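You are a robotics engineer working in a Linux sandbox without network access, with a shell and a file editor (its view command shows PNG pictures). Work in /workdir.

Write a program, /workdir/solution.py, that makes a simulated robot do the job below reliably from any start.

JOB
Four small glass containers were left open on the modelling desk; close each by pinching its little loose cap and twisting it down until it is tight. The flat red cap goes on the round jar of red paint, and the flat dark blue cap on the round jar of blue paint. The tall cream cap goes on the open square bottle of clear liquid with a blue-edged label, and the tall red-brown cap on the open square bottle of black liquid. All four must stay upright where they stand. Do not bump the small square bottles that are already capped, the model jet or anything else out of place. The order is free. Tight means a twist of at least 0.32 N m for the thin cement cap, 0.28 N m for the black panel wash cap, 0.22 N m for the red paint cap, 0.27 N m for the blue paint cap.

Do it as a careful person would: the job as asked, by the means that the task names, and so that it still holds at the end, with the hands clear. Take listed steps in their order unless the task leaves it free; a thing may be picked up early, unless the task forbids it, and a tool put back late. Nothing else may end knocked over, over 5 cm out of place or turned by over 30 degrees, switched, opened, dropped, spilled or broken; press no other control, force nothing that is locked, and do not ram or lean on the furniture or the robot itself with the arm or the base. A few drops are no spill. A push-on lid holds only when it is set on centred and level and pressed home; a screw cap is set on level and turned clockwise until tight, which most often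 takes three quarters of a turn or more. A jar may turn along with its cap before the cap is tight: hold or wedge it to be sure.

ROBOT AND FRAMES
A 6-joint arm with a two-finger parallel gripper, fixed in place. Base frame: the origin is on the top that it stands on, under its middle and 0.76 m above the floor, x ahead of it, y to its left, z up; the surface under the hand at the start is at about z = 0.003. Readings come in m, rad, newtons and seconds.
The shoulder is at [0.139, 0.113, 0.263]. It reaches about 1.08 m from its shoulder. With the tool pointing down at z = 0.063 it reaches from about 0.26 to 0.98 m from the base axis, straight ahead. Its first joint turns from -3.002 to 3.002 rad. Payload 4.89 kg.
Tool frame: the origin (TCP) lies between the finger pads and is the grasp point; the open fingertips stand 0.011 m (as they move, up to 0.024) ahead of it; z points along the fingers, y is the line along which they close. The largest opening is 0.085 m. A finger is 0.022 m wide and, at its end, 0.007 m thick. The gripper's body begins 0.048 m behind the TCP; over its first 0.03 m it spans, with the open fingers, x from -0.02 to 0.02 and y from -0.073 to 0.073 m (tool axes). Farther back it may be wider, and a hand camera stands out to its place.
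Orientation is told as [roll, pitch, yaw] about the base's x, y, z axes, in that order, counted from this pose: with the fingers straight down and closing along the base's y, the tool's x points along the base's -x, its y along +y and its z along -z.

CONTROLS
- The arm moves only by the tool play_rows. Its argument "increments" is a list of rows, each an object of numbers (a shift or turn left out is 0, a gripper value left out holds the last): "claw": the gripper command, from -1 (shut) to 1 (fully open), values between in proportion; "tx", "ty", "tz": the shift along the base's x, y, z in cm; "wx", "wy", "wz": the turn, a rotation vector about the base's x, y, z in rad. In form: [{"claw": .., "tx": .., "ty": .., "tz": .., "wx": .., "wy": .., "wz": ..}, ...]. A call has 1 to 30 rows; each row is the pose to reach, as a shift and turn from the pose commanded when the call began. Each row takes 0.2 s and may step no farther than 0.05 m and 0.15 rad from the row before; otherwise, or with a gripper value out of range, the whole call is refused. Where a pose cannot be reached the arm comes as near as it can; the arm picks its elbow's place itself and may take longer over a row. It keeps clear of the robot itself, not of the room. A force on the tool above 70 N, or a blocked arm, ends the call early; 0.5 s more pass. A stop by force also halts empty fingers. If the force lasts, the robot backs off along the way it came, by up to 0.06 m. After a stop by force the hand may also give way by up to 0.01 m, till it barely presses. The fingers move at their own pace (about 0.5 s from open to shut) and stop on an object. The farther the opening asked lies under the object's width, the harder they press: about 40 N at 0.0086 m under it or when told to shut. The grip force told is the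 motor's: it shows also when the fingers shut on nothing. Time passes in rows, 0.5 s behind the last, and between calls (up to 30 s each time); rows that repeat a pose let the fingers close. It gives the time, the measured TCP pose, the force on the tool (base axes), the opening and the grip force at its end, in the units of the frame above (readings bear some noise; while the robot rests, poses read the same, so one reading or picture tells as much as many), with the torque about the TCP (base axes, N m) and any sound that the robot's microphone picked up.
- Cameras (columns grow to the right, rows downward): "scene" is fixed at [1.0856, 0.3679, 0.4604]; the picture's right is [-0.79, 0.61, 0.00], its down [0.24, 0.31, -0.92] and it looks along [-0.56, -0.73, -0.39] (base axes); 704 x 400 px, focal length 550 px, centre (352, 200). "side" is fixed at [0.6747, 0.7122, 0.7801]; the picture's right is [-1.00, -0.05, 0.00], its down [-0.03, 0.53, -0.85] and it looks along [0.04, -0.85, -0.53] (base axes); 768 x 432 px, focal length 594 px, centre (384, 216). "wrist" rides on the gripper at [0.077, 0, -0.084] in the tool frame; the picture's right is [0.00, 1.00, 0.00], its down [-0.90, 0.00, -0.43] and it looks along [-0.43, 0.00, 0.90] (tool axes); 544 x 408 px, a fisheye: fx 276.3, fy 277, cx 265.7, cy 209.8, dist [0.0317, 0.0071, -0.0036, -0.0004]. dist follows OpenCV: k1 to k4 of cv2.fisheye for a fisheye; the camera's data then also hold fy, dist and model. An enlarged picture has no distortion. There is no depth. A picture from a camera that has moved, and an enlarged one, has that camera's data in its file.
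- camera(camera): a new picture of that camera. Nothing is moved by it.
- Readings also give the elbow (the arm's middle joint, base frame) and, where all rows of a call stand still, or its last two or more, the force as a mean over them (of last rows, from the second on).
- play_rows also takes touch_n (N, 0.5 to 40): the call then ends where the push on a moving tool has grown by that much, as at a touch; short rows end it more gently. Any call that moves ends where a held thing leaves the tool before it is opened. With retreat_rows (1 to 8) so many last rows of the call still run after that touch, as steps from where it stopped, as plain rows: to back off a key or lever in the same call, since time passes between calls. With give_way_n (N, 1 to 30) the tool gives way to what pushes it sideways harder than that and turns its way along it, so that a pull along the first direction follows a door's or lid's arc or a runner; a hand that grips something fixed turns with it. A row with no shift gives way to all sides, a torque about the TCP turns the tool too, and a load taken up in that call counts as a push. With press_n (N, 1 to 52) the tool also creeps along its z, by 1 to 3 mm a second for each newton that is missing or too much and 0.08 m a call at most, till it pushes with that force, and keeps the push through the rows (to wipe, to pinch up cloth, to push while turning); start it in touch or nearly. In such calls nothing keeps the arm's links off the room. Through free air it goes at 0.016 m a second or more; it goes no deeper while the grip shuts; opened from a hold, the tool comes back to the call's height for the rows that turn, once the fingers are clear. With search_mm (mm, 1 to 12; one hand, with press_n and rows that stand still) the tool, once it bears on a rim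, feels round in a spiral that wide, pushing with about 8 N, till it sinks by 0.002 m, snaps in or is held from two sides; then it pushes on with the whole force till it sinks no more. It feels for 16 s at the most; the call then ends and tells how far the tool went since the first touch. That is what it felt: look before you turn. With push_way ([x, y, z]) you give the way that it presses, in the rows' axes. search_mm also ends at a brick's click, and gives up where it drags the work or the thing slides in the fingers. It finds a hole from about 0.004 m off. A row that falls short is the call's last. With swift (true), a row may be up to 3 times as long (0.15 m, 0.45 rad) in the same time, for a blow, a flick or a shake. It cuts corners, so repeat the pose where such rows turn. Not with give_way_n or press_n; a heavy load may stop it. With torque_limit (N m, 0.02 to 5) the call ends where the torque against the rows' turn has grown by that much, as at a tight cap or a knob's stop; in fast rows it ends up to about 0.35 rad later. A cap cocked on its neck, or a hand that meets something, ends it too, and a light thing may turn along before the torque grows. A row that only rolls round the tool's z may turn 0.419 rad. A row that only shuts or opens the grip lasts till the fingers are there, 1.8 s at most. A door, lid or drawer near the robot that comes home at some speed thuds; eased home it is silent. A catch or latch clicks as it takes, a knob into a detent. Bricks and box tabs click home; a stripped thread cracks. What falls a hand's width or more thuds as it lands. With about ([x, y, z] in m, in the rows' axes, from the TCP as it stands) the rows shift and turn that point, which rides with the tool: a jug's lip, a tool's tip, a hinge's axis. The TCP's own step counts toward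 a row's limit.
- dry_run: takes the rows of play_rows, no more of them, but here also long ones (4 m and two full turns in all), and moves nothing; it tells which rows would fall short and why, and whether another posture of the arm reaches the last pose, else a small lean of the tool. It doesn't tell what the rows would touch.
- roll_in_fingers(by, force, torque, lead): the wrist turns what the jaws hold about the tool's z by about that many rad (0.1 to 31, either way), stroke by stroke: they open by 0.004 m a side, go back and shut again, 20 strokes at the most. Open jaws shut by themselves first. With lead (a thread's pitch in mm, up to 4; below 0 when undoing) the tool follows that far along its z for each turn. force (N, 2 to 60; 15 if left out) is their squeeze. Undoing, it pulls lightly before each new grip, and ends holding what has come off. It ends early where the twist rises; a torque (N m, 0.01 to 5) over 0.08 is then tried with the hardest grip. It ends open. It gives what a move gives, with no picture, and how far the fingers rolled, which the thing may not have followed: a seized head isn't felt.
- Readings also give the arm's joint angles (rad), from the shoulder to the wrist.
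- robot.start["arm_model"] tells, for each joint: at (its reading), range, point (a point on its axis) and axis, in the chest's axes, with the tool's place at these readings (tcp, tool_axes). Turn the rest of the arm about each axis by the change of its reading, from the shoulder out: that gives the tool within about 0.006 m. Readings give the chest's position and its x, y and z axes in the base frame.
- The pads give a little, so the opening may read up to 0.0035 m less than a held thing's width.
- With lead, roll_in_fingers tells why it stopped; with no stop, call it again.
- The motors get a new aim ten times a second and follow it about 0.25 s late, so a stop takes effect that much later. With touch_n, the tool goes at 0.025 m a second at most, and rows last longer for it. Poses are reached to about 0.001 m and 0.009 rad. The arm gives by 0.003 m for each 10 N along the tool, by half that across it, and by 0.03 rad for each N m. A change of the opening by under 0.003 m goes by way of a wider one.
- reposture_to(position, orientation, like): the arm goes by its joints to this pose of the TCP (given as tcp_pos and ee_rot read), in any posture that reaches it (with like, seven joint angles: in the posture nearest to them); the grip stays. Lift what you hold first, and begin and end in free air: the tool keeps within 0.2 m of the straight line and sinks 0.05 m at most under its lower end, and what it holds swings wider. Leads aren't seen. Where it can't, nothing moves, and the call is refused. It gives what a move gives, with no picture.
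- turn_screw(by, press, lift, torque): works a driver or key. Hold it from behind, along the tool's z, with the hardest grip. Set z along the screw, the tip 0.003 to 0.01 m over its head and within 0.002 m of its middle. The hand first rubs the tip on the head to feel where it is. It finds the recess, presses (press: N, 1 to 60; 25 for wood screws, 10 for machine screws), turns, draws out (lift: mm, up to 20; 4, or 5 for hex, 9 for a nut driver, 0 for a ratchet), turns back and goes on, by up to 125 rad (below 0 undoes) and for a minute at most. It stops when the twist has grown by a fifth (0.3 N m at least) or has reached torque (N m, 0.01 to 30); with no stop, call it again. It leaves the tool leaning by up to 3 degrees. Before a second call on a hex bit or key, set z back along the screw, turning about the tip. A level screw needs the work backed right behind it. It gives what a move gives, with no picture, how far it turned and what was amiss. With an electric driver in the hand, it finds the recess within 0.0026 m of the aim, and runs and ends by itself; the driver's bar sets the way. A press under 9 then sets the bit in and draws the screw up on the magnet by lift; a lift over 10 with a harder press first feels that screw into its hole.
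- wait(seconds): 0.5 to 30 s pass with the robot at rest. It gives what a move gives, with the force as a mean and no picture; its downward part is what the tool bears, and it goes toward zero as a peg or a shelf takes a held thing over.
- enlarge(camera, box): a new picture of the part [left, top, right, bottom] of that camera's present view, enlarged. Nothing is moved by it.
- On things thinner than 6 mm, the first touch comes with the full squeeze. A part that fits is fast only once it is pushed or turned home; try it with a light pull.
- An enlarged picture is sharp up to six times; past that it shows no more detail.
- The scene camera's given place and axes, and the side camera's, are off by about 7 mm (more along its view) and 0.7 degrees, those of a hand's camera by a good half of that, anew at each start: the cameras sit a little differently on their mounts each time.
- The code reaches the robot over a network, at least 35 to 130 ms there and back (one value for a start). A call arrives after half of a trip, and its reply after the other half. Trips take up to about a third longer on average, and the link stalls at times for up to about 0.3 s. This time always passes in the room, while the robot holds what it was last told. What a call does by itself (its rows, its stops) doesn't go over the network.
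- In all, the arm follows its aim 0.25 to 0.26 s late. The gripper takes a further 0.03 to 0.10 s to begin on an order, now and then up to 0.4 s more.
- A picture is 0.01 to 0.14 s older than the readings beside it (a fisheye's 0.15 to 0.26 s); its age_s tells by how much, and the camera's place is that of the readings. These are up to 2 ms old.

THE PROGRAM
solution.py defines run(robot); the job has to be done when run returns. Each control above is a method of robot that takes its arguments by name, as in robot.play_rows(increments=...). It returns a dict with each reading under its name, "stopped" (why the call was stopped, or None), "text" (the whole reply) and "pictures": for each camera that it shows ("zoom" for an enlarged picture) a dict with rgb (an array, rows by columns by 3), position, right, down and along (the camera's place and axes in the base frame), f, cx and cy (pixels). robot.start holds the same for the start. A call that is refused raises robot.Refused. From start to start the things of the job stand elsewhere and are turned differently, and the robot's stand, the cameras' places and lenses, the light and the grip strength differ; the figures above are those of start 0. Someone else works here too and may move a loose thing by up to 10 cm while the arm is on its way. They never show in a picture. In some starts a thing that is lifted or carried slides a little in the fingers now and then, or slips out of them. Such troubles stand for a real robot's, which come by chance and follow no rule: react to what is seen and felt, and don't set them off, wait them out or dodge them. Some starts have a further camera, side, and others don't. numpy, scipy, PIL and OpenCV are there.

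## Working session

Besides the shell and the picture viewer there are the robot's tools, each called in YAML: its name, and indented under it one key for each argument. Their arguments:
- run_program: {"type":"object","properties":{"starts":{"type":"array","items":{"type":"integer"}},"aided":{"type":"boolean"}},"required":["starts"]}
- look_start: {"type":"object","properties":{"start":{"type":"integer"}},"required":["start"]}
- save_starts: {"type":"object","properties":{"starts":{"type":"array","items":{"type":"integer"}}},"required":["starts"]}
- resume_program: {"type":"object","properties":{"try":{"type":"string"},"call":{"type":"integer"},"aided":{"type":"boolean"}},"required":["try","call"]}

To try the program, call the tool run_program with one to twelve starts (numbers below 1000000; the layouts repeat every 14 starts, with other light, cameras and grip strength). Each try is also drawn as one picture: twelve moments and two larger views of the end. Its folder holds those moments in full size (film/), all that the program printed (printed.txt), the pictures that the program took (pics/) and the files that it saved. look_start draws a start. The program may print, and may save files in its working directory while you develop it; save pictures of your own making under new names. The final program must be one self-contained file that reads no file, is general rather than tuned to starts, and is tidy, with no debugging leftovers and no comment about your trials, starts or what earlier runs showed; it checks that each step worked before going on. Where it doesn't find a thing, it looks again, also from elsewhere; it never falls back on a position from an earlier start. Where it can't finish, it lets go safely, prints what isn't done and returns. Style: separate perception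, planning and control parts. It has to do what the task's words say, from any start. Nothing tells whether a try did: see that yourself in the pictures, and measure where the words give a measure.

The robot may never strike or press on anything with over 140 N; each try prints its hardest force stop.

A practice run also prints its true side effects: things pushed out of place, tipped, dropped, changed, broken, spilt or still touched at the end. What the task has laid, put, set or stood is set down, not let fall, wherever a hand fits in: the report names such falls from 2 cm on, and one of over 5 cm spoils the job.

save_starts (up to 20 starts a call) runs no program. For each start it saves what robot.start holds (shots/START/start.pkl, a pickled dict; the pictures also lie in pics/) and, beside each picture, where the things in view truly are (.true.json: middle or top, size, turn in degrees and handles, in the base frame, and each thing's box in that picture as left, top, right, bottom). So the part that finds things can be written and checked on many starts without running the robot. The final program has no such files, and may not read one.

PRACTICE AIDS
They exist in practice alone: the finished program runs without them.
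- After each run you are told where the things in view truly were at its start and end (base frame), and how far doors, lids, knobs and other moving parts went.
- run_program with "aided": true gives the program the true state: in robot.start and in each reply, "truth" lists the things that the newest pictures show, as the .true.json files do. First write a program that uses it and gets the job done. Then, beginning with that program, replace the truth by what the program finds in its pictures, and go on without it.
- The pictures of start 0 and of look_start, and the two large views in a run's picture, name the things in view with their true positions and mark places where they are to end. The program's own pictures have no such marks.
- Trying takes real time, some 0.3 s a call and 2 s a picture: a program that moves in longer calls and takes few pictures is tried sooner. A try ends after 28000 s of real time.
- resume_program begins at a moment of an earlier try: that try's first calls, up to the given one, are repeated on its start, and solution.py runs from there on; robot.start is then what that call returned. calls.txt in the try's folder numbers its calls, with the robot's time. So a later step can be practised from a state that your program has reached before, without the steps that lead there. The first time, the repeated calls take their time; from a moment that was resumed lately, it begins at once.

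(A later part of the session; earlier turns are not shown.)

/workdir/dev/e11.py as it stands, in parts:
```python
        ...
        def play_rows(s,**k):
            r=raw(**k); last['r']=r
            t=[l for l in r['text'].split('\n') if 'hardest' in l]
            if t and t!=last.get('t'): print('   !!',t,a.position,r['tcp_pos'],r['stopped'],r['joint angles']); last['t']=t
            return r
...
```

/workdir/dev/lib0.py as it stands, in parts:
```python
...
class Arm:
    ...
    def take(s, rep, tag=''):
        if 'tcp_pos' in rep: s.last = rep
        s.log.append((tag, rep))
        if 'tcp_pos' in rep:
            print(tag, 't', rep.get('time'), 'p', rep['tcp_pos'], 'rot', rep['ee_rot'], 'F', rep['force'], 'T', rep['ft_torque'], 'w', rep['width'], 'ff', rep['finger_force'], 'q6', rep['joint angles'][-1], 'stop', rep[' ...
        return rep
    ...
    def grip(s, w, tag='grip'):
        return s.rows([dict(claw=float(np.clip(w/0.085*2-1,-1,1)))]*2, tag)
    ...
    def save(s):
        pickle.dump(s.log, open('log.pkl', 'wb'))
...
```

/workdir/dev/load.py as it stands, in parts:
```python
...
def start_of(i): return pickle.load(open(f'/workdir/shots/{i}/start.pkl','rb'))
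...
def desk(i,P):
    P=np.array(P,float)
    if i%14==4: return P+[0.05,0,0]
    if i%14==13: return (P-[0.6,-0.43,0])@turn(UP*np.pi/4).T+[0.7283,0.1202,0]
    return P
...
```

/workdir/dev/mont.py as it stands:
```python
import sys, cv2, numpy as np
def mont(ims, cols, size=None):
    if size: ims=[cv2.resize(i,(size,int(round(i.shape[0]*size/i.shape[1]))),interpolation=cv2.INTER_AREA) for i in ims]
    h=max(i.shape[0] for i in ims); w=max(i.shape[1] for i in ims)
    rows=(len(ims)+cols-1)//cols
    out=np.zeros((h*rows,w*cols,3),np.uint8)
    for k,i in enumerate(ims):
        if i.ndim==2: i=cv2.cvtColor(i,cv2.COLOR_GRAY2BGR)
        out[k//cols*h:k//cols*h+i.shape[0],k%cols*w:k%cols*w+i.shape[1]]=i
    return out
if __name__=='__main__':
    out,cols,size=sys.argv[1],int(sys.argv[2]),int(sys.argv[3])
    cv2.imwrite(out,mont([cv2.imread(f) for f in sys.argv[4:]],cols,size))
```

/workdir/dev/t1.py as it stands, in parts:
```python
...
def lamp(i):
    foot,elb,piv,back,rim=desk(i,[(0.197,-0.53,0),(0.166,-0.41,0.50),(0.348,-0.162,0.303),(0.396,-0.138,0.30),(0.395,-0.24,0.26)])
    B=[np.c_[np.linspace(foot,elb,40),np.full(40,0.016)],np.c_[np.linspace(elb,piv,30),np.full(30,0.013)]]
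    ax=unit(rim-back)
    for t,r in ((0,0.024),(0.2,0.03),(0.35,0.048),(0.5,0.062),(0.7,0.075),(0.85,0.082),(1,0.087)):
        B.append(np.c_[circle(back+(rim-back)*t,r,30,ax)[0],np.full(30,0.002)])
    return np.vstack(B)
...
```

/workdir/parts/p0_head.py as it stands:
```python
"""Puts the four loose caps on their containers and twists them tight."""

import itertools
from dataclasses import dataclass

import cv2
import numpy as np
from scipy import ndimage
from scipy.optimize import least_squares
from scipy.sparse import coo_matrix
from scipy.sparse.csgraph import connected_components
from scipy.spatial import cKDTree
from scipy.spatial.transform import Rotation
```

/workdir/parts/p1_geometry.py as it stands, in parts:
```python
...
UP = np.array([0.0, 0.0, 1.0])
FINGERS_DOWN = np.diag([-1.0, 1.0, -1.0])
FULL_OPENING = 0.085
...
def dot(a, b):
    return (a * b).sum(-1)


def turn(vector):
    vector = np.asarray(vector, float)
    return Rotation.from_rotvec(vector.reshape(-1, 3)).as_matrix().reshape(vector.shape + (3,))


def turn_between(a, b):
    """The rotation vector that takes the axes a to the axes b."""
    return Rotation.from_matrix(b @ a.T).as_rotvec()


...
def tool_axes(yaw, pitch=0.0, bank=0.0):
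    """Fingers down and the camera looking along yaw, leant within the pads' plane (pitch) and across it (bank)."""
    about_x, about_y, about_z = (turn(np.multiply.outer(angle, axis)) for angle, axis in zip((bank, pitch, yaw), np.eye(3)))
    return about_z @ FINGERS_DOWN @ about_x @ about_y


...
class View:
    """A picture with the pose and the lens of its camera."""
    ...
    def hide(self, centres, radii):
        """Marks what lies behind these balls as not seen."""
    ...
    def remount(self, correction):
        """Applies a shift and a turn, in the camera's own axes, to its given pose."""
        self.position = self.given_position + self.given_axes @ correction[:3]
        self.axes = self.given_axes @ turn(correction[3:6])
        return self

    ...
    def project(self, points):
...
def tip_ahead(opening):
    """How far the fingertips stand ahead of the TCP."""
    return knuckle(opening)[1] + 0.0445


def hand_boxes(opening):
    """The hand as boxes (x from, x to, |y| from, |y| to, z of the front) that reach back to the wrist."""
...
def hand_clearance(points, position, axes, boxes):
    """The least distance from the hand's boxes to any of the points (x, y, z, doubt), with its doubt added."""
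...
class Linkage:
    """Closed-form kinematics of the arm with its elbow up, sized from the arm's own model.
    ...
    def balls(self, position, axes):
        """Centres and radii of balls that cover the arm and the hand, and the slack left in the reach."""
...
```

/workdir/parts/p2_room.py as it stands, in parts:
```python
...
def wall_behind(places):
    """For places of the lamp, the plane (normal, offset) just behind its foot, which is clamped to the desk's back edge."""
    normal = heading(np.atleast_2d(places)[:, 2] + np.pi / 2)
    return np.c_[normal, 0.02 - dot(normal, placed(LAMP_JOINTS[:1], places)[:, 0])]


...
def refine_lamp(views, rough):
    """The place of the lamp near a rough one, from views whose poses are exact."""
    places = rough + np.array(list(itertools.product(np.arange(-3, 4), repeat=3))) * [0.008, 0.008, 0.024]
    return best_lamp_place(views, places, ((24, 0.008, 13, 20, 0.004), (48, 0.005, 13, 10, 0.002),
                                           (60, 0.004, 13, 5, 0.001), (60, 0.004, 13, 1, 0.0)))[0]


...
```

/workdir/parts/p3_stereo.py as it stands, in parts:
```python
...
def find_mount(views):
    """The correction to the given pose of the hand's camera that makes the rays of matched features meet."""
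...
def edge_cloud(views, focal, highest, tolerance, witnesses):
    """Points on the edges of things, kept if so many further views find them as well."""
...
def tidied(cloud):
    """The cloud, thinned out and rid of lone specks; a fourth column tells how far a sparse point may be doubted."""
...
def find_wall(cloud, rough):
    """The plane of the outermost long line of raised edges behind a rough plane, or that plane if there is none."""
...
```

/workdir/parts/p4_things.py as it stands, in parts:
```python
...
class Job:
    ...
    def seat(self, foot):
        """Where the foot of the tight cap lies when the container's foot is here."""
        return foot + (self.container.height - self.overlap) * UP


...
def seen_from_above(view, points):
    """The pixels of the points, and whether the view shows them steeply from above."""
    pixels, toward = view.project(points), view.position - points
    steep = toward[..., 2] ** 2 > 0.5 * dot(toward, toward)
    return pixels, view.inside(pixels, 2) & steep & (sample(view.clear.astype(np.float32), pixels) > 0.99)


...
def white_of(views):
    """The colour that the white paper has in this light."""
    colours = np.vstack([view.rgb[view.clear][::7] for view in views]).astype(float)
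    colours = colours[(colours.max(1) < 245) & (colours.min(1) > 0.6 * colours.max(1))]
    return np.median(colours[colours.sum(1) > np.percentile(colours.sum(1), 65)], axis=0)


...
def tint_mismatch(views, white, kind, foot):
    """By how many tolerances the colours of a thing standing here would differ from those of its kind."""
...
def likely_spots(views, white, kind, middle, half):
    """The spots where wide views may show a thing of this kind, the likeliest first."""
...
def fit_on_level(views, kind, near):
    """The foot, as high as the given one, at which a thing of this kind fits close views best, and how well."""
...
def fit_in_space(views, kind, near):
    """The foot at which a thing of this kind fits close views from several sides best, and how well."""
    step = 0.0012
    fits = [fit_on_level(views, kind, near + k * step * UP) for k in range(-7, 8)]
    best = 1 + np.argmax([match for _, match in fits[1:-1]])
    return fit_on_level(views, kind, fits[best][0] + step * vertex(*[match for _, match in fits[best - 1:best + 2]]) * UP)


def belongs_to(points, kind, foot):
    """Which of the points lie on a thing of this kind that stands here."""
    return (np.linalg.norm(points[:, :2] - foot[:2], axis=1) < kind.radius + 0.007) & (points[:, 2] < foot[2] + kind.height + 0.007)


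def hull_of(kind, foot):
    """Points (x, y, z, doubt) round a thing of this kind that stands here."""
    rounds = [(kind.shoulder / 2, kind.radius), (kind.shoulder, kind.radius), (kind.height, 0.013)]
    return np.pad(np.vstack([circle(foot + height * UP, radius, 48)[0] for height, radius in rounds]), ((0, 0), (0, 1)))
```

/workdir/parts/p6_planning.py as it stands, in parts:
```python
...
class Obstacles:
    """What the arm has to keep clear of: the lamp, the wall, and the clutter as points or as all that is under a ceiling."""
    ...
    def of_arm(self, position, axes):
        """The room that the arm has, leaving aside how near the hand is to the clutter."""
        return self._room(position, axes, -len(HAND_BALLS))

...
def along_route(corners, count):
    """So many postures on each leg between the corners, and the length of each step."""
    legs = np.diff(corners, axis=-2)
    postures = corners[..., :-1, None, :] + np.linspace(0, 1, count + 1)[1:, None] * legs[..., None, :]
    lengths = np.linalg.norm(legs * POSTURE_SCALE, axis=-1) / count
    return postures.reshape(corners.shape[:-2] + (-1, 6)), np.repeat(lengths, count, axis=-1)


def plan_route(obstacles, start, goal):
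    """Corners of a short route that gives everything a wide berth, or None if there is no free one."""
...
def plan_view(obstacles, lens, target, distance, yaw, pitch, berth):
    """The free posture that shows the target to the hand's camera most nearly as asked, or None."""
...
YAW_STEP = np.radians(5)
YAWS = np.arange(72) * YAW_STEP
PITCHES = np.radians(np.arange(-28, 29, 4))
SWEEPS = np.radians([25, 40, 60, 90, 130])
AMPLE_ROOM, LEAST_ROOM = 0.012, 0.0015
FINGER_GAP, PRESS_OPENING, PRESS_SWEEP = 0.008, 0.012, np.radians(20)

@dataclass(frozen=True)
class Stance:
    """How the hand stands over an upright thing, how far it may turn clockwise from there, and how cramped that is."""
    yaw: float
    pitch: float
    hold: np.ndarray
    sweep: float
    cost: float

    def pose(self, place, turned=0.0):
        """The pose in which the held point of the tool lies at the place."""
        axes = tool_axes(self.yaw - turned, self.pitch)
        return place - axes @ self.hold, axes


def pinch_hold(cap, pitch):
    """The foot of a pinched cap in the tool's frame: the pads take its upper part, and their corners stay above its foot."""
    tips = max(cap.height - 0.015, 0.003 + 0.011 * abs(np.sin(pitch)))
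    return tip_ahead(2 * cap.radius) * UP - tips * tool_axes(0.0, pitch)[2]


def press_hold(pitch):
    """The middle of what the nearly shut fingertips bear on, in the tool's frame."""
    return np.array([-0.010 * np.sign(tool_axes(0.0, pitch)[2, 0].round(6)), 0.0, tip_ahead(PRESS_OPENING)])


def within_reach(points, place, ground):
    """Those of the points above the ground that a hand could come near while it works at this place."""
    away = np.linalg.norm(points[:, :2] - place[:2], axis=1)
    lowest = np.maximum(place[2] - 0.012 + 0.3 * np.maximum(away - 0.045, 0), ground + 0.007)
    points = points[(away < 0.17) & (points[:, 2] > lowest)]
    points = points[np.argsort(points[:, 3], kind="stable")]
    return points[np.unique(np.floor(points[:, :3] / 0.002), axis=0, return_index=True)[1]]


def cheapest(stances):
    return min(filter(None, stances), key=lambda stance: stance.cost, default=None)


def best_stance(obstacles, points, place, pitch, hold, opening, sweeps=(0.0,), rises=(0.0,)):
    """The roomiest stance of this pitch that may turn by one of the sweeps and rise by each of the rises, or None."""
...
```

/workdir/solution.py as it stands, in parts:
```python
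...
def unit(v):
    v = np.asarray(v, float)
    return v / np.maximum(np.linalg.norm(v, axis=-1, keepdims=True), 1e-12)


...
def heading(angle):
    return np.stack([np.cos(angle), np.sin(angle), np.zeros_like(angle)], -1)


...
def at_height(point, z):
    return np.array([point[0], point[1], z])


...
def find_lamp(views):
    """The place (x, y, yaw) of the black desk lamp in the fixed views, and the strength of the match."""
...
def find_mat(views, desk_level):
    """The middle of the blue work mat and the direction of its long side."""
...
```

```bash
cd /workdir; python - <<'E'
p='parts/p6_planning.py'; s=open(p).read()
a=s.index('@dataclass(frozen=True)\nclass Stance')
s=s[:a]+'''@dataclass(frozen=True)
class Grip:
    """The hand's pitch and opening, the point of the tool that is to lie on the work, and how awkward that is."""
    pitch: float
    opening: float
    hold: np.ndarray
    cost: float


@dataclass(frozen=True)
class Stance:
    """A grip, the yaw it starts from, how far it may turn clockwise from there, and how cramped all that is."""
    grip: Grip
    yaw: float
    sweep: float
    cost: float

    def pose(self, place, turned=0.0):
        axes = tool_axes(self.yaw - turned, self.grip.pitch)
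        return place - axes @ self.grip.hold, axes


def pinches(cap):
    """The grips with the pads on the cap's side and their corners above its foot; they hold the middle of that foot."""
    for pitch, depth, aside in itertools.product(PITCHES, (0.015, 0.009), (0.0, 0.003)):
        up = tool_axes(0.0, pitch)[2]
        tips = max(cap.height - depth, 0.003 + 0.011 * abs(up[0]))
        contact = cap.height - tips - aside * abs(up[0])
        if contact > 0.006:
            hold = tip_ahead(2 * cap.radius) * UP - tips * up + [aside * np.sign(pitch), 0, 0]
            yield Grip(pitch, 2 * cap.radius + FINGER_GAP, hold, 0.6 * abs(pitch) + 0.001 / contact + 20 * aside)


def fingertip_grips():
    """The nearly shut hand, upright or leaning on an edge; these hold the middle of what the fingertips bear on."""
    for pitch in PITCHES[abs(PITCHES) < 0.3]:
        edge = -0.010 * np.sign(pitch)
        yield Grip(pitch, PRESS_OPENING, np.array([edge, 0.0, tip_ahead(PRESS_OPENING)]), 0.6 * abs(pitch) + 10 * abs(edge))


def within_reach(points, place, ground):
    """Those of the points above the ground that a hand could come near while it works at this place."""
    away = np.linalg.norm(points[:, :2] - place[:2], axis=1)
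    lowest = np.maximum(place[2] - 0.012 + 0.3 * np.maximum(away - 0.045, 0), ground + 0.007)
    points = points[(away < 0.17) & (points[:, 2] > lowest)]
    points = points[np.argsort(points[:, 3], kind="stable")]
    return points[np.unique(np.floor(points[:, :3] / 0.002), axis=0, return_index=True)[1]]


def cheapest(stances):
    return min(filter(None, stances), key=lambda stance: stance.cost, default=None)


def best_stance(obstacles, points, place, grip, sweeps=(0.0,), rises=(0.0,)):
    """The roomiest stance for a grip that may turn by one of the sweeps and rise by each of the rises, or None."""
    axes = tool_axes(YAWS, grip.pitch)
    positions, boxes = place - axes @ grip.hold, hand_boxes(grip.opening)
    rooms = np.minimum(obstacles.of_arm(positions, axes) - 0.004, AMPLE_ROOM)
    rooms[abs(obstacles.linkage.posture(positions, axes)[:, 5]) > obstacles.linkage.roll_limit] = 0
    for k, rise in itertools.product(np.flatnonzero(rooms > LEAST_ROOM), rises):
        rooms[k] = min(rooms[k], hand_clearance(points, positions[k] + rise * UP, axes[k], boxes))
    stances = []
    for sweep in sweeps:
        swept = np.min([np.roll(rooms, k) for k in range(round(sweep / YAW_STEP) + 1)], axis=0)
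        k = np.argmax(swept + 0.05 * ndimage.gaussian_filter1d(swept, 3, mode="wrap"))
        if swept[k] > LEAST_ROOM:
            stances.append(Stance(grip, YAWS[k], sweep, grip.cost + 0.004 / swept[k] + (0.25 / sweep if sweep else 0)))
    return cheapest(stances)


def turning_stances(obstacles, points, job, foot, grips):
    """For each grip, the best stance to screw a cap onto the container whose foot is here, or None."""
    near = within_reach(points, job.seat(foot), foot[2])
    return [best_stance(obstacles, near, job.seat(foot), grip, SWEEPS, (0.0, 0.016)) for grip in grips]


def plan_pick(obstacles, points, cap_foot, turnings):
    """The stance to pick a cap up in such that its grip also suits one of the turning stances, or None."""
    near = within_reach(points, cap_foot, cap_foot[2])
    picks = [(best_stance(obstacles, near, cap_foot, turning.grip), turning) for turning in turnings if turning]
    return cheapest(replace(pick, cost=pick.cost + turning.cost - pick.grip.cost) for pick, turning in picks if pick)


def plan_press(obstacles, points, top):
    """The stance in which the fingertips bear on the top of a cap and turn it, or None."""
    near = within_reach(points, top, -np.inf)
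    return cheapest(best_stance(obstacles, near, top, grip, (PRESS_SWEEP,)) for grip in fingertip_grips())
'''
open(p,'w').write(s)

p='parts/p0_head.py'; s=open(p).read()
s=s.replace("from dataclasses import dataclass","from dataclasses import dataclass, replace"); open(p,'w').write(s)

p='parts/p4_things.py'; s=open(p).read()
s=s.replace("steep = toward[..., 2] ** 2 > 0.5 * dot(toward, toward)","steep = toward[..., 2] ** 2 > (0.25 if view.dist is None else 0.5) * dot(toward, toward)")
open(p,'w').write(s)
E
cat > parts/p7_arm.py <<'E'


# ======================================================================================
# Control: the arm, the fingers and the hand's camera
# ======================================================================================

JOINT_GIVE = np.array([0.27, 0.27, 0.27, 0.53, 0.53, 0.53]) * 1e-3
TOOL_GIVE = np.array([0.16e-3, 0.16e-3, 0.32e-3])
TOOL_TILT = 0.028
THREAD_LEAD = 0.0042 / (2 * np.pi)


class Setback(Exception):
    """A step did not work out."""


class Arm:
    """Drives the robot in absolute poses and keeps its latest readings."""

    def __init__(self, robot):
        self.robot = robot
        self.linkage = Linkage(robot.start)
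        self.opening = FULL_OPENING
        self._read(robot.start)

    def _read(self, reply):
        self.position = np.array(reply["tcp_pos"], float)
        self.axes = Rotation.from_euler("xyz", reply["ee_rot"]).as_matrix() @ FINGERS_DOWN
        self.force = np.array(reply["force"], float)
        self.width = reply["width"]
        return reply.get("stopped")

    def _play(self, steps, rest=1, **options):
        """Plays rows of (shift, turn), the last one repeated, and tells why they stopped, if they did."""
        claw = float(np.clip(2 * self.opening / FULL_OPENING - 1, -1, 1))
        rows = [dict(zip(("tx", "ty", "tz", "wx", "wy", "wz"), map(float, np.r_[100 * step[:3], step[3:]])), claw=claw)
                for step in list(steps) + [steps[-1]] * rest]
        return self._read(self.robot.play_rows(increments=rows, **options))

    def _ramp(self, step, count, **options):
        return self._play(np.linspace(0, 1, count + 1)[1:, None] * step, **options)

    def _error(self, position, axes):
        return np.r_[position - self.position, turn_between(self.axes, axes)]

    def _follow(self, positions, axes, pace, **options):
        """Goes through closely spaced poses, by no more than pace in a row, and tells why it stopped, if it did."""
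        while len(positions):
            steps = np.c_[positions - self.position, Rotation.from_matrix(axes @ self.axes.T).as_rotvec()]
            rows = [np.zeros(6)]
            for done, step in enumerate(steps, 1):
                following = steps[done] - rows[-1] if done < len(steps) else np.full(6, np.inf)
                if np.linalg.norm(following[:3]) > pace or np.linalg.norm(following[3:]) > 0.14:
                    rows.append(step)
                    if len(rows) > 26 or np.linalg.norm(step[3:]) > 2.6:
                        break
            stopped = self._play(rows[1:], **options)
            if stopped:
                return stopped
            positions, axes = positions[done:], axes[done:]
        return None

    def _line(self, position, axes):
        steps = np.linspace(0, 1, 151)[1:, None] * self._error(position, axes)
        return self.position + steps[:, :3], turn(steps[:, 3:]) @ self.axes

    def follow(self, positions, axes, pace=0.04):
        """Goes through poses that ought to be free."""
        stopped = self._follow(positions, axes, pace)
        if stopped:
            raise Setback(f"a move was cut short ({stopped})")

    def move(self, position, axes, pace=0.02):
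        self.follow(*self._line(position, axes), pace)

    def feel_toward(self, position, axes, pace):
        """Goes straight toward a pose, and tells whether it touched something on the way."""
        return bool(self._follow(*self._line(position, axes), pace, touch_n=4))

    def posture(self):
        return self.linkage.posture(self.position, self.axes)

    def travel(self, route):
        self.follow(*self.linkage.pose(along_route(route, 300)[0]))

    def settle(self, position, axes):
        """Takes out what is left of the error in the pose."""
        for _ in range(4):
            error = self._error(position, axes)
            if np.linalg.norm(error[:2]) < 0.0004 and abs(error[2]) < 0.0008 and np.linalg.norm(error[3:]) < 0.007:
                break
            self.move(self.position + 0.8 * error[:3], turn(0.8 * error[3:]) @ self.axes)

    def set_opening(self, opening):
        self.opening = opening
        self._play([np.zeros(6)])

    def _flex(self, position, axes, pivot):
        """How far the tool shifts and turns for each newton that pushes it up at the pivot."""
        load = np.r_[UP, np.cross(pivot - position, UP)]
        jacobian = self.linkage.jacobian(position, axes)
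        return jacobian @ (JOINT_GIVE * (load @ jacobian)) + np.r_[axes @ (TOOL_GIVE * axes[2]), TOOL_TILT * load[3:]]

    def press(self, force, pivot):
        """Bears straight down on the pivot, leaning against the arm's flex so that nothing is dragged."""
        for _ in range(6):
            missing = force - self.force[2]
            if abs(missing) < 1.5 and np.linalg.norm(self.force[:2]) < 2.5:
                break
            step = -self._flex(self.position, self.axes, pivot) * (missing * 0.85 if missing > 10 else missing)
            step[:2] += 0.18e-3 * self.force[:2]
            if self._ramp(step, int(abs(missing) / 8) + 1, rest=3):
                break

    def relieve(self, pivot):
        """Takes the load off the pivot."""
        for _ in range(3):
            if self.force[2] < 3:
                break
            self._ramp(self._flex(self.position, self.axes, pivot) * self.force[2], int(self.force[2] / 12) + 1, rest=2)

    def feel_for_hole(self):
        """Feels round on a rim till what the hand holds sinks in."""
        self._play([np.zeros(6)], rest=4, press_n=10, search_mm=4, push_way=[0.0, 0.0, -1.0])

    def twist(self, pivot, angle, pace, torque):
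        """Screws clockwise round the upright through the pivot, keeping its load; tells whether the torque stopped it."""
        load, steps = self.force[2], []
        bent = load * self._flex(self.position, self.axes, pivot)
        for turned in np.linspace(0, angle, int(np.ceil(abs(angle) / pace)) + 1)[1:]:
            spin = turn(-turned * UP)
            position = pivot + spin @ (self.position - pivot) - THREAD_LEAD * turned * UP
            bend = load * self._flex(position, spin @ self.axes, pivot)
            steps.append(np.r_[position - self.position - bend[:3] + bent[:3], turn_between(turn(-bent[3:]), turn(-bend[3:]) @ spin)])
        stopped = self._play(steps, rest=2, torque_limit=torque)
        return "torque" in (stopped or "")


class Eye:
    """Takes pictures with the hand's camera, corrected for the way it is mounted."""

    def __init__(self, arm):
        self.arm = arm
        self.correction = np.zeros(6)
        self.in_tool = View(arm.robot.start["pictures"]["wrist"])
        self.in_tool.position = arm.axes.T @ (self.in_tool.position - arm.position)
        self.in_tool.axes = arm.axes.T @ self.in_tool.axes

    def view_of(self, picture, with_hand=False):
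        arm = self.arm
        return View(picture, None if with_hand else (arm.position, arm.axes, np.clip(arm.width, 0, FULL_OPENING))).remount(self.correction)

    def wide(self):
        return self.view_of(self.arm.robot.camera(camera="wrist")["pictures"]["wrist"])

    def close(self, target, half, with_hand=False):
        """An enlarged view of what lies within half of the target."""
        local = self.arm.axes.T @ (target - self.arm.position)
        reach = self.in_tool.focal * half / np.linalg.norm(local - self.in_tool.position)
        box = np.clip(self.in_tool.project(local) + [-reach, reach], 0, self.in_tool.size).ravel()
        return self.view_of(self.arm.robot.enlarge(camera="wrist", box=[int(side) for side in box])["pictures"]["zoom"], with_hand)

    def all_round(self, pictures=None):
        """Views from every camera; in those of the fixed ones the arm is left out."""
        robot, arm = self.arm.robot, self.arm
        pictures = pictures or {name: robot.camera(camera=name)["pictures"][name] for name in robot.start["pictures"]}
        centres, radii, _ = arm.linkage.balls(arm.position, arm.axes)
        fingers = arm.position + [(0, side * (arm.width / 2 + 0.012), z) for side in (-1, 1) for z in (0, -0.03, -0.06)] @ arm.axes.T
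        return [self.view_of(picture) if name == "wrist" else View(picture).hide(np.vstack([centres, fingers]), np.r_[radii, [0.022] * 6])
                for name, picture in pictures.items()]
E
grep -rh -o "stopped[^,]*torque[^\"]\{0,80\}" runs/01*/calls.txt | sort | uniq -c | head -3; grep -rh "twist" runs/013_start2/printed.txt runs/012_start2/printed.txt | head -5;  python - <<'E'
exec(open('/workdir/dev/load.py').read())
print(tool_axes(0.0,0.2).round(2), start_of(0)['pictures'].keys())
E
```

```text
[[-0.98  0.   -0.2 ]
 [ 0.    1.    0.  ]
 [ 0.2   0.   -0.98]] dict_keys(['scene', 'wrist', 'side'])
```

```bash
cd /workdir; grep -rh -o -i "the [a-z ]*\(torque\|twist\)[^|]\{0,70\}" runs/*/printed.txt | sed 's/[0-9.]\+/N/g' | sort | uniq -c | sort -rn | head -5; grep -rh -o -i ".\{0,30\}\(held thing\|touch\|search\|felt\).\{0,90\}" runs/*/printed.txt | sed 's/[0-9.]\+/N/g' | sort | uniq -c | sort -rn | head -8 | cut -c1-200; head -c 600 runs/015_start2/calls.txt
```

```text
     26 the torque grew by the amount asked; the c
      9 the torque grew by the amount asked; the commanded pose is now the measured one 
      1 the torque grew by the amount asked; the commanded pose is now the measured one
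      1 the torque grew by the amount asked; the 
      4 N stop stopped in row N: the held thing left the tool; the commanded pose is now the measured one []
      4  N stopped in row N: the held thing left the tool; the commande
      1 touch t N p [N, N, N] rot [-N, N, N] F [N, -N, N] T [-N, N
      1 touch t N p [N, -N, N] rot [-N, N, N] F [N, N, N] T [N, N
      1 touch t N p [N, -N, N] rot [-N, N, N] F [N, -N, N] T [-N, 
      1 touch t N p [N, -N, N] rot [-N, -N, -N] F [N, N, N] T [N
      1 touch t N p [N, -N, N] rot [-N, -N, -N] F [-N, N, N] T [-N
1 1.2 s play_rows
2 2.9 s play_rows
3 6.7 s play_rows
4 7.7 s play_rows
5 9.6 s play_rows
6 10.6 s play_rows
7 11.6 s play_rows
8 12.7 s play_rows
9 13.7 s play_rows
10 15.7 s play_rows
11 16.7 s play_rows
12 17.8 s play_rows
13 18.8 s play_rows
14 19.8 s play_rows
15 21.1 s play_rows
16 21.2 s camera
17 23.3 s play_rows
18 24.9 s play_rows
19 25.9 s play_rows
20 27.8 s play_rows
21 28.8 s play_rows
22 29.9 s play_rows
23 30.9 s play_rows
24 31.9 s play_rows
25 33.7 s play_rows
26 33.8 s camera
27 39.2 s play_rows
28 39.3 s camera
29 41.1 s play_rows
30 42.6 s play_rows
31 44.0 s play_rows
32 
```

```bash
cd /workdir; python - <<'E'
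p='parts/p7_arm.py'; s=open(p).read()
s=s.replace('''    def feel_toward(self''','''    def lift_off(self, height):
        """Rises from whatever the fingertips bear on; parting from it may end a call early."""
        goal = self.position + height * UP, self.axes
        if self._follow(*self._line(*goal), 0.003):
            self.move(*goal)

    def feel_toward(self''')
open(p,'w').write(s)
E
cat > parts/p8_task.py <<'E'


# ======================================================================================
# The task: looking round, and closing one container after the other
# ======================================================================================

TALLEST_CLUTTER = 0.19
HOVER = 0.07
PINCH_PRESS, FINGERTIP_PRESS = 20.0, 63.0
SEAT_TORQUE = 0.08
ATTEMPTS = 4


class Scout:
    """Moves the hand's camera about, and keeps what is known of the desk."""

    def __init__(self, arm):
        self.arm, self.eye = arm, Eye(arm)
        self.places = {}
        self.mat = self.lamp = self.wall = self.obstacles = None
        self.views = self.cloud = self.white = None

    def points(self, *left_out):
        """The clutter and the things of the job, but for these."""
        return np.vstack([self.cloud] + [hull_of(kind, foot) for kind, foot in self.places.items() if kind not in left_out])

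    def note(self, kind, foot):
        """Keeps where a thing stands, or with None that it stands nowhere."""
        self.places.pop(kind, None)
        if foot is not None:
            self.places[kind] = foot
        self._map()

    def _map(self):
        points = self.points()
        self.obstacles = Obstacles(self.arm.linkage, self.lamp, self.wall, points[points[:, 2] > self.mat[2] + 0.008])

    def _map_roughly(self, ceiling):
        self.wall = wall_behind(self.lamp)[0]
        self.obstacles = Obstacles(self.arm.linkage, self.lamp, self.wall, ceiling=ceiling)

    def reach(self, posture):
        """Goes to a posture, if it is one and there is a free way; tells whether it did."""
        route = None if posture is None else plan_route(self.obstacles, self.arm.posture(), posture)
        if route is not None:
            self.arm.travel(route)
        return route is not None

    def face(self, target, distance, yaw, pitch, berth):
        return self.reach(plan_view(self.obstacles, self.eye.in_tool.position, target, distance, yaw, pitch, berth))

    def find_room(self):
        """Finds the mat and the lamp, and returns the hand's views of the lamp."""
        arm = self.arm
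        views = self.eye.all_round(arm.robot.start["pictures"])
        for _ in range(4):
            mat = find_mat(views, 0.0)
            self.lamp = mat and find_lamp(views, *mat)
            if self.lamp is not None:
                break
            arm.feel_toward(arm.position + 0.04 * UP, arm.axes, 0.005)
            views += self.eye.all_round()
        else:
            raise Setback("the mat and the lamp can't be made out")
        self.mat, lamp_views = mat[0], []
        arm.set_opening(0.02)
        for swing in (-0.3, 0.5):
            toward = unit(at_height(self.lamp, 0.0) - self.mat)
            self._map_roughly(min(TALLEST_CLUTTER, arm.position[2] - 0.05))
            if self.face(self.mat + 0.32 * toward + 0.24 * UP, 0.42, np.arctan2(toward[1], toward[0]) + swing, -0.9, 0.05):
                lamp_views.append(self.eye.wide())
                better = find_lamp(views + lamp_views, *mat)
                self.lamp = self.lamp if better is None else better
        return lamp_views

    def _raster(self, across, along):
        """Views from above, at spots that count from the mat's middle toward the wall and along it, away from the lamp."""
        yaw, views = self.lamp[2], []
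        away = heading(yaw) * np.sign(heading(yaw) @ (self.mat - at_height(self.lamp, 0.0)))
        for row, depth in enumerate(across):
            for step in along[::1 - 2 * (row % 2)]:
                target = self.mat + step * away - depth * heading(yaw + np.pi / 2)
                if self.face(target, 0.37, yaw + np.pi * (row % 2 - 0.5), (0.27, 0.09)[len(views) % 2], 0.03):
                    views.append(self.eye.wide())
        if len(views) < 8:
            raise Setback("the desk can't be looked over")
        return views

    def survey(self):
        """Looks the desk over: gauges the camera's mount, and maps the lamp, the wall and the clutter."""
        lamp_views = self.find_room()
        self._map_roughly(TALLEST_CLUTTER)
        self.views = self._raster((-0.06, 0.07, 0.20, 0.33), np.arange(-0.15, 0.31, 0.075))
        self.eye.correction = find_mount(self.views)[0]
        for view in self.views + lamp_views:
            view.remount(self.eye.correction)
        if lamp_views:
            self.lamp = refine_lamp(lamp_views, self.lamp)
        self.cloud = tidied(edge_cloud(self.views, 220, 0.22, 0.002, 2))
        self.wall = find_wall(self.cloud, wall_behind(self.lamp)[0])
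        self.mat = at_height(self.mat, np.median(self.cloud[abs(self.cloud[:, 2]) < 0.015, 2]))
        self.white = white_of(self.views)
        self._map()

    def _round(self, target, distance, take):
        """What take gives with the camera on three sides of the target."""
        yaws = np.arctan2(target[1], target[0]) - 0.25 + np.array([-2.1, 0.0, 2.1]) * (1 if self.arm.posture()[5] > 0 else -1)
        return [take() for yaw in yaws if self.face(target, distance, yaw, 0.0, 0.02)]

    def _spots(self, kind):
        """Spots worth a close look: where the thing was, what wide views round there show, and what the whole desk shows."""
        middle = self.mat - 0.1 * self.wall[:3]
        spots = [self.places[kind]] if kind in self.places else likely_spots(self.views, self.white, kind, middle, 0.42)
        yield from spots
        if spots:
            last = at_height(spots[0], self.mat[2])
            yield from likely_spots(self._round(last, 0.3, self.eye.wide), self.white, kind, last, 0.18)
        self.views = self._raster((0.38, 0.26, 0.14, 0.02, -0.10), np.arange(-0.25, 0.36, 0.12))
        yield from likely_spots(self.views, self.white, kind, middle, 0.5)

    def locate(self, kind):
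        """Finds a thing, makes sure of it from close by, and returns where its foot is."""
        missed = []
        for spot in self._spots(kind):
            target = spot + kind.rings[0][0] * UP
            views = self._round(target, 0.2, lambda: self.eye.close(target, 0.07))
            foot, match = fit_in_space(views, kind, spot) if len(views) > 1 else (spot, 0.0)
            if match > 0.4 and tint_mismatch(views, self.white, kind, foot) < 1.7:
                for vacated in [foot] + [old for old in missed[:1] if np.linalg.norm(old - foot) < 0.12]:
                    self.cloud = self.cloud[~belongs_to(self.cloud, kind, vacated)]
                self.note(kind, foot)
                return foot
            missed.append(spot)
        self.note(kind, None)
        raise Setback(f"the {kind.name} can't be found")

    def sees(self, kind):
        """Whether a close look from here shows a thing where it is taken to be."""
        foot = self.places[kind]
        seen, match = fit_on_level([self.eye.close(foot + kind.rings[0][0] * UP, 0.045)], kind, foot)
        return match > 0.25 and np.linalg.norm(seen - foot) < 0.002


class Capper:
    """Picks a cap up, sets it on its container, screws it down and tightens it."""

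    def __init__(self, arm, scout):
        self.arm, self.scout = arm, scout
        self.carried = None
        self.source = None
        self.low = False

    def _is_on(self, job):
        cap, container = self.scout.places.get(job.cap), self.scout.places.get(job.container)
        return cap is not None and container is not None and np.linalg.norm((cap - container)[:2]) < 0.006 \
            and 0 < cap[2] - container[2] < job.container.height - 0.002

    def _turnings(self, job, grips):
        scout = self.scout
        return turning_stances(scout.obstacles, scout.points(job.cap, job.container), job, scout.places[job.container], grips)

    def pick_stance(self, job):
        scout = self.scout
        return plan_pick(scout.obstacles, scout.points(job.cap), scout.places[job.cap], self._turnings(job, pinches(job.cap)))

    def _hover(self, stance, place, kind=None):
        """Goes to stand off from a place, and makes sure that the thing there has not been moved."""
        if stance is None:
            raise Setback("there is no room for the hand")
        position, axes = stance.pose(place)
        position = position - HOVER * axes[:, 2]
        for checked in (kind, None):
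            if not self.scout.reach(self.arm.linkage.posture(position, axes)):
                raise Setback("there is no free way")
            self.arm.settle(position, axes)
            if checked is None or self.scout.sees(kind):
                return
            before = self.scout.places[kind]
            if np.linalg.norm(self.scout.locate(kind) - before) > 0.002:
                raise Setback(f"the {kind.name} has been moved")

    def _descend(self, stance, place):
        self.low = True
        if self.arm.feel_toward(*stance.pose(place), 0.005):
            raise Setback("the hand met something on its way down")
        self.arm.settle(*stance.pose(place))

    def _touch_down(self, stance, place):
        """Sinks till what the hand holds rests on something, no lower than the place; returns where the held point is."""
        if not self.arm.feel_toward(*stance.pose(place), 0.0015):
            raise Setback("there was nothing to bear on")
        return self._held_point(stance)

    def _held_point(self, stance):
        return self.arm.position + self.arm.axes @ stance.grip.hold

    def _rise(self):
        if self.low:
            self.arm.move(self.arm.position - HOVER * self.arm.axes[:, 2], self.arm.axes)
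            self.low = False

    def _pinching(self, cap):
        return abs(self.arm.width - 2 * cap.radius) < 0.003

    def _pinch(self, cap):
        self.arm.set_opening(0.0)
        if not self._pinching(cap):
            self.arm.set_opening(2 * cap.radius + FINGER_GAP)
            raise Setback(f"the fingers did not close on the {cap.name}")

    def _pick(self, job):
        arm, foot = self.arm, self.scout.places[job.cap]
        stance = self.pick_stance(job)
        arm.set_opening(2 * job.cap.radius + FINGER_GAP)
        self._hover(stance, foot, job.cap)
        self._descend(stance, foot)
        self._pinch(job.cap)
        self.carried = replace(stance.grip, hold=arm.axes.T @ (foot - arm.position) * [1, 0, 1])
        self.source = stance, foot
        self.scout.note(job.cap, None)
        self._rise()

    def _set_on(self, job):
        """Lowers the carried cap over the neck, and returns the stance that it is held in."""
        arm, foot = self.arm, self.scout.places[job.container]
        stance, = self._turnings(job, [self.carried])
        rim = foot + job.container.height * UP
        self._hover(stance, rim, job.container)
        if not self._pinching(job.cap):
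            raise Setback(f"the {job.cap.name} has slipped out")
        self._descend(stance, rim + 0.006 * UP)
        try:
            if self._touch_down(stance, job.seat(foot) - 0.002 * UP)[2] > rim[2] - 0.002:
                arm.feel_for_hole()
            if self._held_point(stance)[2] > rim[2] - 0.002:
                raise Setback(f"the {job.cap.name} does not go over the neck")
        except Setback:
            arm.lift_off(0.012)
            raise
        self.carried = None
        self._track(job, stance)
        return stance

    def _track(self, job, stance):
        """Notes where the pinched cap and the container under it are, and returns how far the cap is above its seat."""
        cap, places = self._held_point(stance), self.scout.places
        places[job.cap], places[job.container] = cap, at_height(cap, places[job.container][2])
        return cap[2] - job.seat(places[job.container])[2]

    def _take_hold(self, job):
        """Pinches a cap that is on its container already."""
        stance, foot = cheapest(self._turnings(job, pinches(job.cap))), self.scout.places[job.cap]
        self.arm.set_opening(2 * job.cap.radius + FINGER_GAP)
        self._hover(stance, foot, job.cap)
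        self._descend(stance, foot)
        self._pinch(job.cap)
        return stance

    def _screw_down(self, job, stance):
        """Twists the pinched cap, stroke by stroke, till it is seated."""
        arm, stalls = self.arm, 0
        for _ in range(int(4.5 * np.pi / stance.sweep) + 1):
            arm.press(PINCH_PRESS, self._held_point(stance))
            stalls += arm.twist(self._held_point(stance), stance.sweep, 0.14, SEAT_TORQUE)
            gap = self._track(job, stance)
            foot = self.scout.places[job.cap]
            arm.relieve(foot)
            arm.set_opening(stance.grip.opening)
            if stalls and gap < 0.0015 or stalls > 2:
                break
            turned = np.clip(-turn_between(stance.pose(foot)[1], arm.axes)[2], 0, np.pi)
            arm.follow(*stance.pose(foot, np.linspace(turned, 0, 150)))
            arm.settle(*stance.pose(foot))
            self._pinch(job.cap)
        else:
            arm.set_opening(stance.grip.opening)
        self.scout.note(job.cap, foot)
        self._rise()
        if gap > 0.002:
            raise Setback(f"the {job.cap.name} does not screw down")

    def _tighten(self, job):
        """Pins the container to the desk through its cap, so that it can't turn along, and twists till the torque is felt."""
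        arm, scout = self.arm, self.scout
        top = scout.places[job.cap] + job.cap.height * UP
        stance = plan_press(scout.obstacles, scout.points(job.cap, job.container), top)
        arm.set_opening(PRESS_OPENING)
        self._hover(stance, top, job.cap)
        for torque in [1.35 * job.torque] + [job.torque + 0.015] * 4:
            self._descend(stance, top + 0.005 * UP)
            pivot = self._touch_down(stance, top - 0.005 * UP)
            arm.press(FINGERTIP_PRESS, pivot)
            tight = arm.twist(pivot, stance.sweep, 0.12, torque)
            arm.relieve(pivot)
            arm.lift_off(0.005)
            if tight:
                break
        self._rise()
        if not tight:
            raise Setback(f"the {job.container.name} turns along with its cap")
        if not scout.sees(job.cap) and np.linalg.norm(scout.locate(job.cap) + job.cap.height * UP - top) > 0.01:
            raise Setback(f"the {job.container.name} is not where it stood")

    def _recover(self, job):
        """Gets clear after a setback; a cap that is still carried stays in the hand."""
        arm = self.arm
        if self.carried and not self._pinching(job.cap):
            self.carried = None
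            self.scout.note(job.cap, at_height(arm.position, self.scout.mat[2]))
        if self.low and not self.carried:
            arm.relieve(arm.position)
            if arm.opening == 0:
                arm.set_opening(2 * job.cap.radius + FINGER_GAP)
            arm.lift_off(0.002)
        self._rise()

    def put_back(self, job):
        """Sets a cap that is still carried down where it was taken from."""
        if self.carried:
            stance, foot = self.source
            self._hover(stance, foot)
            self.low = True
            self.arm.feel_toward(*stance.pose(foot + 0.004 * UP), 0.005)
            self.arm.feel_toward(*stance.pose(foot - 0.004 * UP), 0.0015)
            self.arm.set_opening(stance.grip.opening)
            self.carried = None
            self.scout.note(job.cap, foot)
            self._rise()

    def close(self, job):
        """Does a job, starting again after setbacks; returns None, or what stood in the way."""
        for attempt in range(ATTEMPTS):
            try:
                if attempt > 1:
                    self.put_back(job)
                for kind in (job.cap, job.container):
                    fresh = kind in self.scout.places and not attempt
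                    if not (fresh or self._is_on(job) and kind is job.container or self.carried and kind is job.cap):
                        self.scout.locate(kind)
                if not (self.carried or self._is_on(job)):
                    self._pick(job)
                self._screw_down(job, self._set_on(job) if self.carried else self._take_hold(job))
                self._tighten(job)
                return None
            except Setback as setback:
                trouble = str(setback)
                print(f"{job.container.name}: {trouble}")
                self._recover(job)
        self.put_back(job)
        return trouble


def run(robot):
    arm = Arm(robot)
    scout = Scout(arm)
    capper = Capper(arm, scout)
    left = dict.fromkeys(JOBS, "not reached")
    try:
        scout.survey()
        for kind in [job.cap for job in JOBS] + [job.container for job in JOBS]:
            with suppress(Setback):
                scout.locate(kind)
        stances = {job: capper.pick_stance(job) for job in JOBS if {job.cap, job.container} <= scout.places.keys()}
        for job in sorted(JOBS, key=lambda job: -stances[job].cost if stances.get(job) else 0):
            left[job] = capper.close(job)
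        scout.face(scout.mat, 0.37, scout.lamp[2], 0.0, 0.03)
    except (Setback, robot.Refused) as trouble:
        print(f"Giving up: {trouble}")
    for job, trouble in left.items():
        print(f"{job.container.name}: " + (f"not done ({trouble})" if trouble else "closed and tight"))
E
sed -i 's/^import itertools/import itertools\nfrom contextlib import suppress/' parts/p0_head.py
python - <<'E'
p='/workdir/parts/p6_planning.py'; s=open(p).read()
print('pose' in s)
E
cat > dev/trace.py <<'E'


# ---- dev tracing ----
import time as _time, inspect as _inspect, pickle as _pickle
np.set_printoptions(precision=1, suppress=True, linewidth=200)
_T = {}
_state = {'t': 0, 'n': 0}
class _Spy:
    def __init__(s, r): s.r = r; s.start = r.start; s.Refused = r.Refused
    def __getattr__(s, n):
        def call(**k):
            rep = getattr(s.r, n)(**k); _state['n'] += 1; _state['t'] = rep.get('time', _state['t']); _state['rep'] = rep
            for t in rep.get('truth', []) or []: _T[t['name']] = t
            return rep
        return call
def _log(*a): print('[%d %.0f]' % (_state['n'], _state['t']), *a)
def _err(kind, foot):
    t = _T.get(kind.name)
    return None if t is None or foot is None else (foot - at_height(t['centre'], t['foot_top_z'][0])) * 1000
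def _wrap(cls, name, after):
    f = getattr(cls, name) if cls else globals()[name]
    def g(*a, **k):
        r = f(*a, **k); after(r, *a); return r
    if cls: setattr(cls, name, g)
    else: globals()[name] = g
_st = lambda s: s and 'yaw %.0f pitch %.0f sweep %.0f hold %s cost %.2f' % (*np.degrees([s.yaw, s.grip.pitch, s.sweep]), s.grip.hold * 1000, s.cost)
def _caller():
    return [f.function for f in _inspect.stack(0)[2:7] if f.function not in ('g', '<lambda>', '_ramp', '_play', '_after_play')][:2]
def _after_play(r, s, *a):
    w = _caller()
    if r or w[0] in ('press', 'twist', 'feel_for_hole', 'set_opening'):
        _log('   ', w[0], 'p', s.position * 1000, 'roll %.0f' % np.degrees(s.posture()[5]), 'F', s.force, 'w', s.width, (r or '')[:50])
    if w[0] == 'feel_for_hole': _log(_state['rep']['text'][:300])
_wrap(Arm, '_play', _after_play)
_wrap(Scout, 'find_room', lambda r, s: _log('lamp', s.lamp * 1000, 'mat', s.mat * 1000, len(r)))
def _after_survey(r, s):
    _log('survey', len(s.views), 'lamp', s.lamp * 1000, 'wall', s.wall * 1000, 'mount', s.eye.correction * 1000, 'level', s.mat[2], len(s.cloud)); np.save('cloud.npy', s.cloud.astype(np.float32))
_wrap(Scout, 'survey', _after_survey)
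_wrap(None, 'fit_in_space', lambda r, v, k, near: _log('fit', k.name, len(v), r[0] * 1000, 'match %.2f' % r[1], 'err', _err(k, r[0])))
_wrap(None, 'fit_on_level', lambda r, v, k, near: len(v) == 1 and _log('glance', k.name, (r[0] - near) * 1000, 'match %.2f' % r[1], 'err', _err(k, near)))
_wrap(Capper, '_descend', lambda r, s, st, place: _log('down', _st(st)))
_wrap(Capper, '_track', lambda r, s, job, st: _log('  gap %.1f' % (r * 1000), s.scout.places[job.cap] * 1000))
_wrap(Capper, '_touch_down', lambda r, s, st, place: _log('  touch', r * 1000, 'above aim %.1f' % ((r - place)[2] * 1000)))
_run = run
def run(robot):
    t = _time.process_time()
    try: _run(_Spy(robot))
    finally: _log('cpu %.0f' % (_time.process_time() - t))
E
cat > build.sh <<'E'
cd /workdir; cat parts/p*.py $@ > solution.py; python -m py_compile solution.py
E
sh build.sh dev/trace.py; python - <<'E'
exec(open('/workdir/dev/load.py').read())
g=next(pinches(JOBS[0].cap)); s=Stance(g,0.3,1,0); p,a=s.pose(np.zeros(3),np.linspace(1,0,5)); print(p.shape,a.shape, len(list(pinches(JOBS[0].cap))), len(list(pinches(JOBS[3].cap))))
E
```

```text
True
(5, 3) (5, 3, 3) 40 60
```

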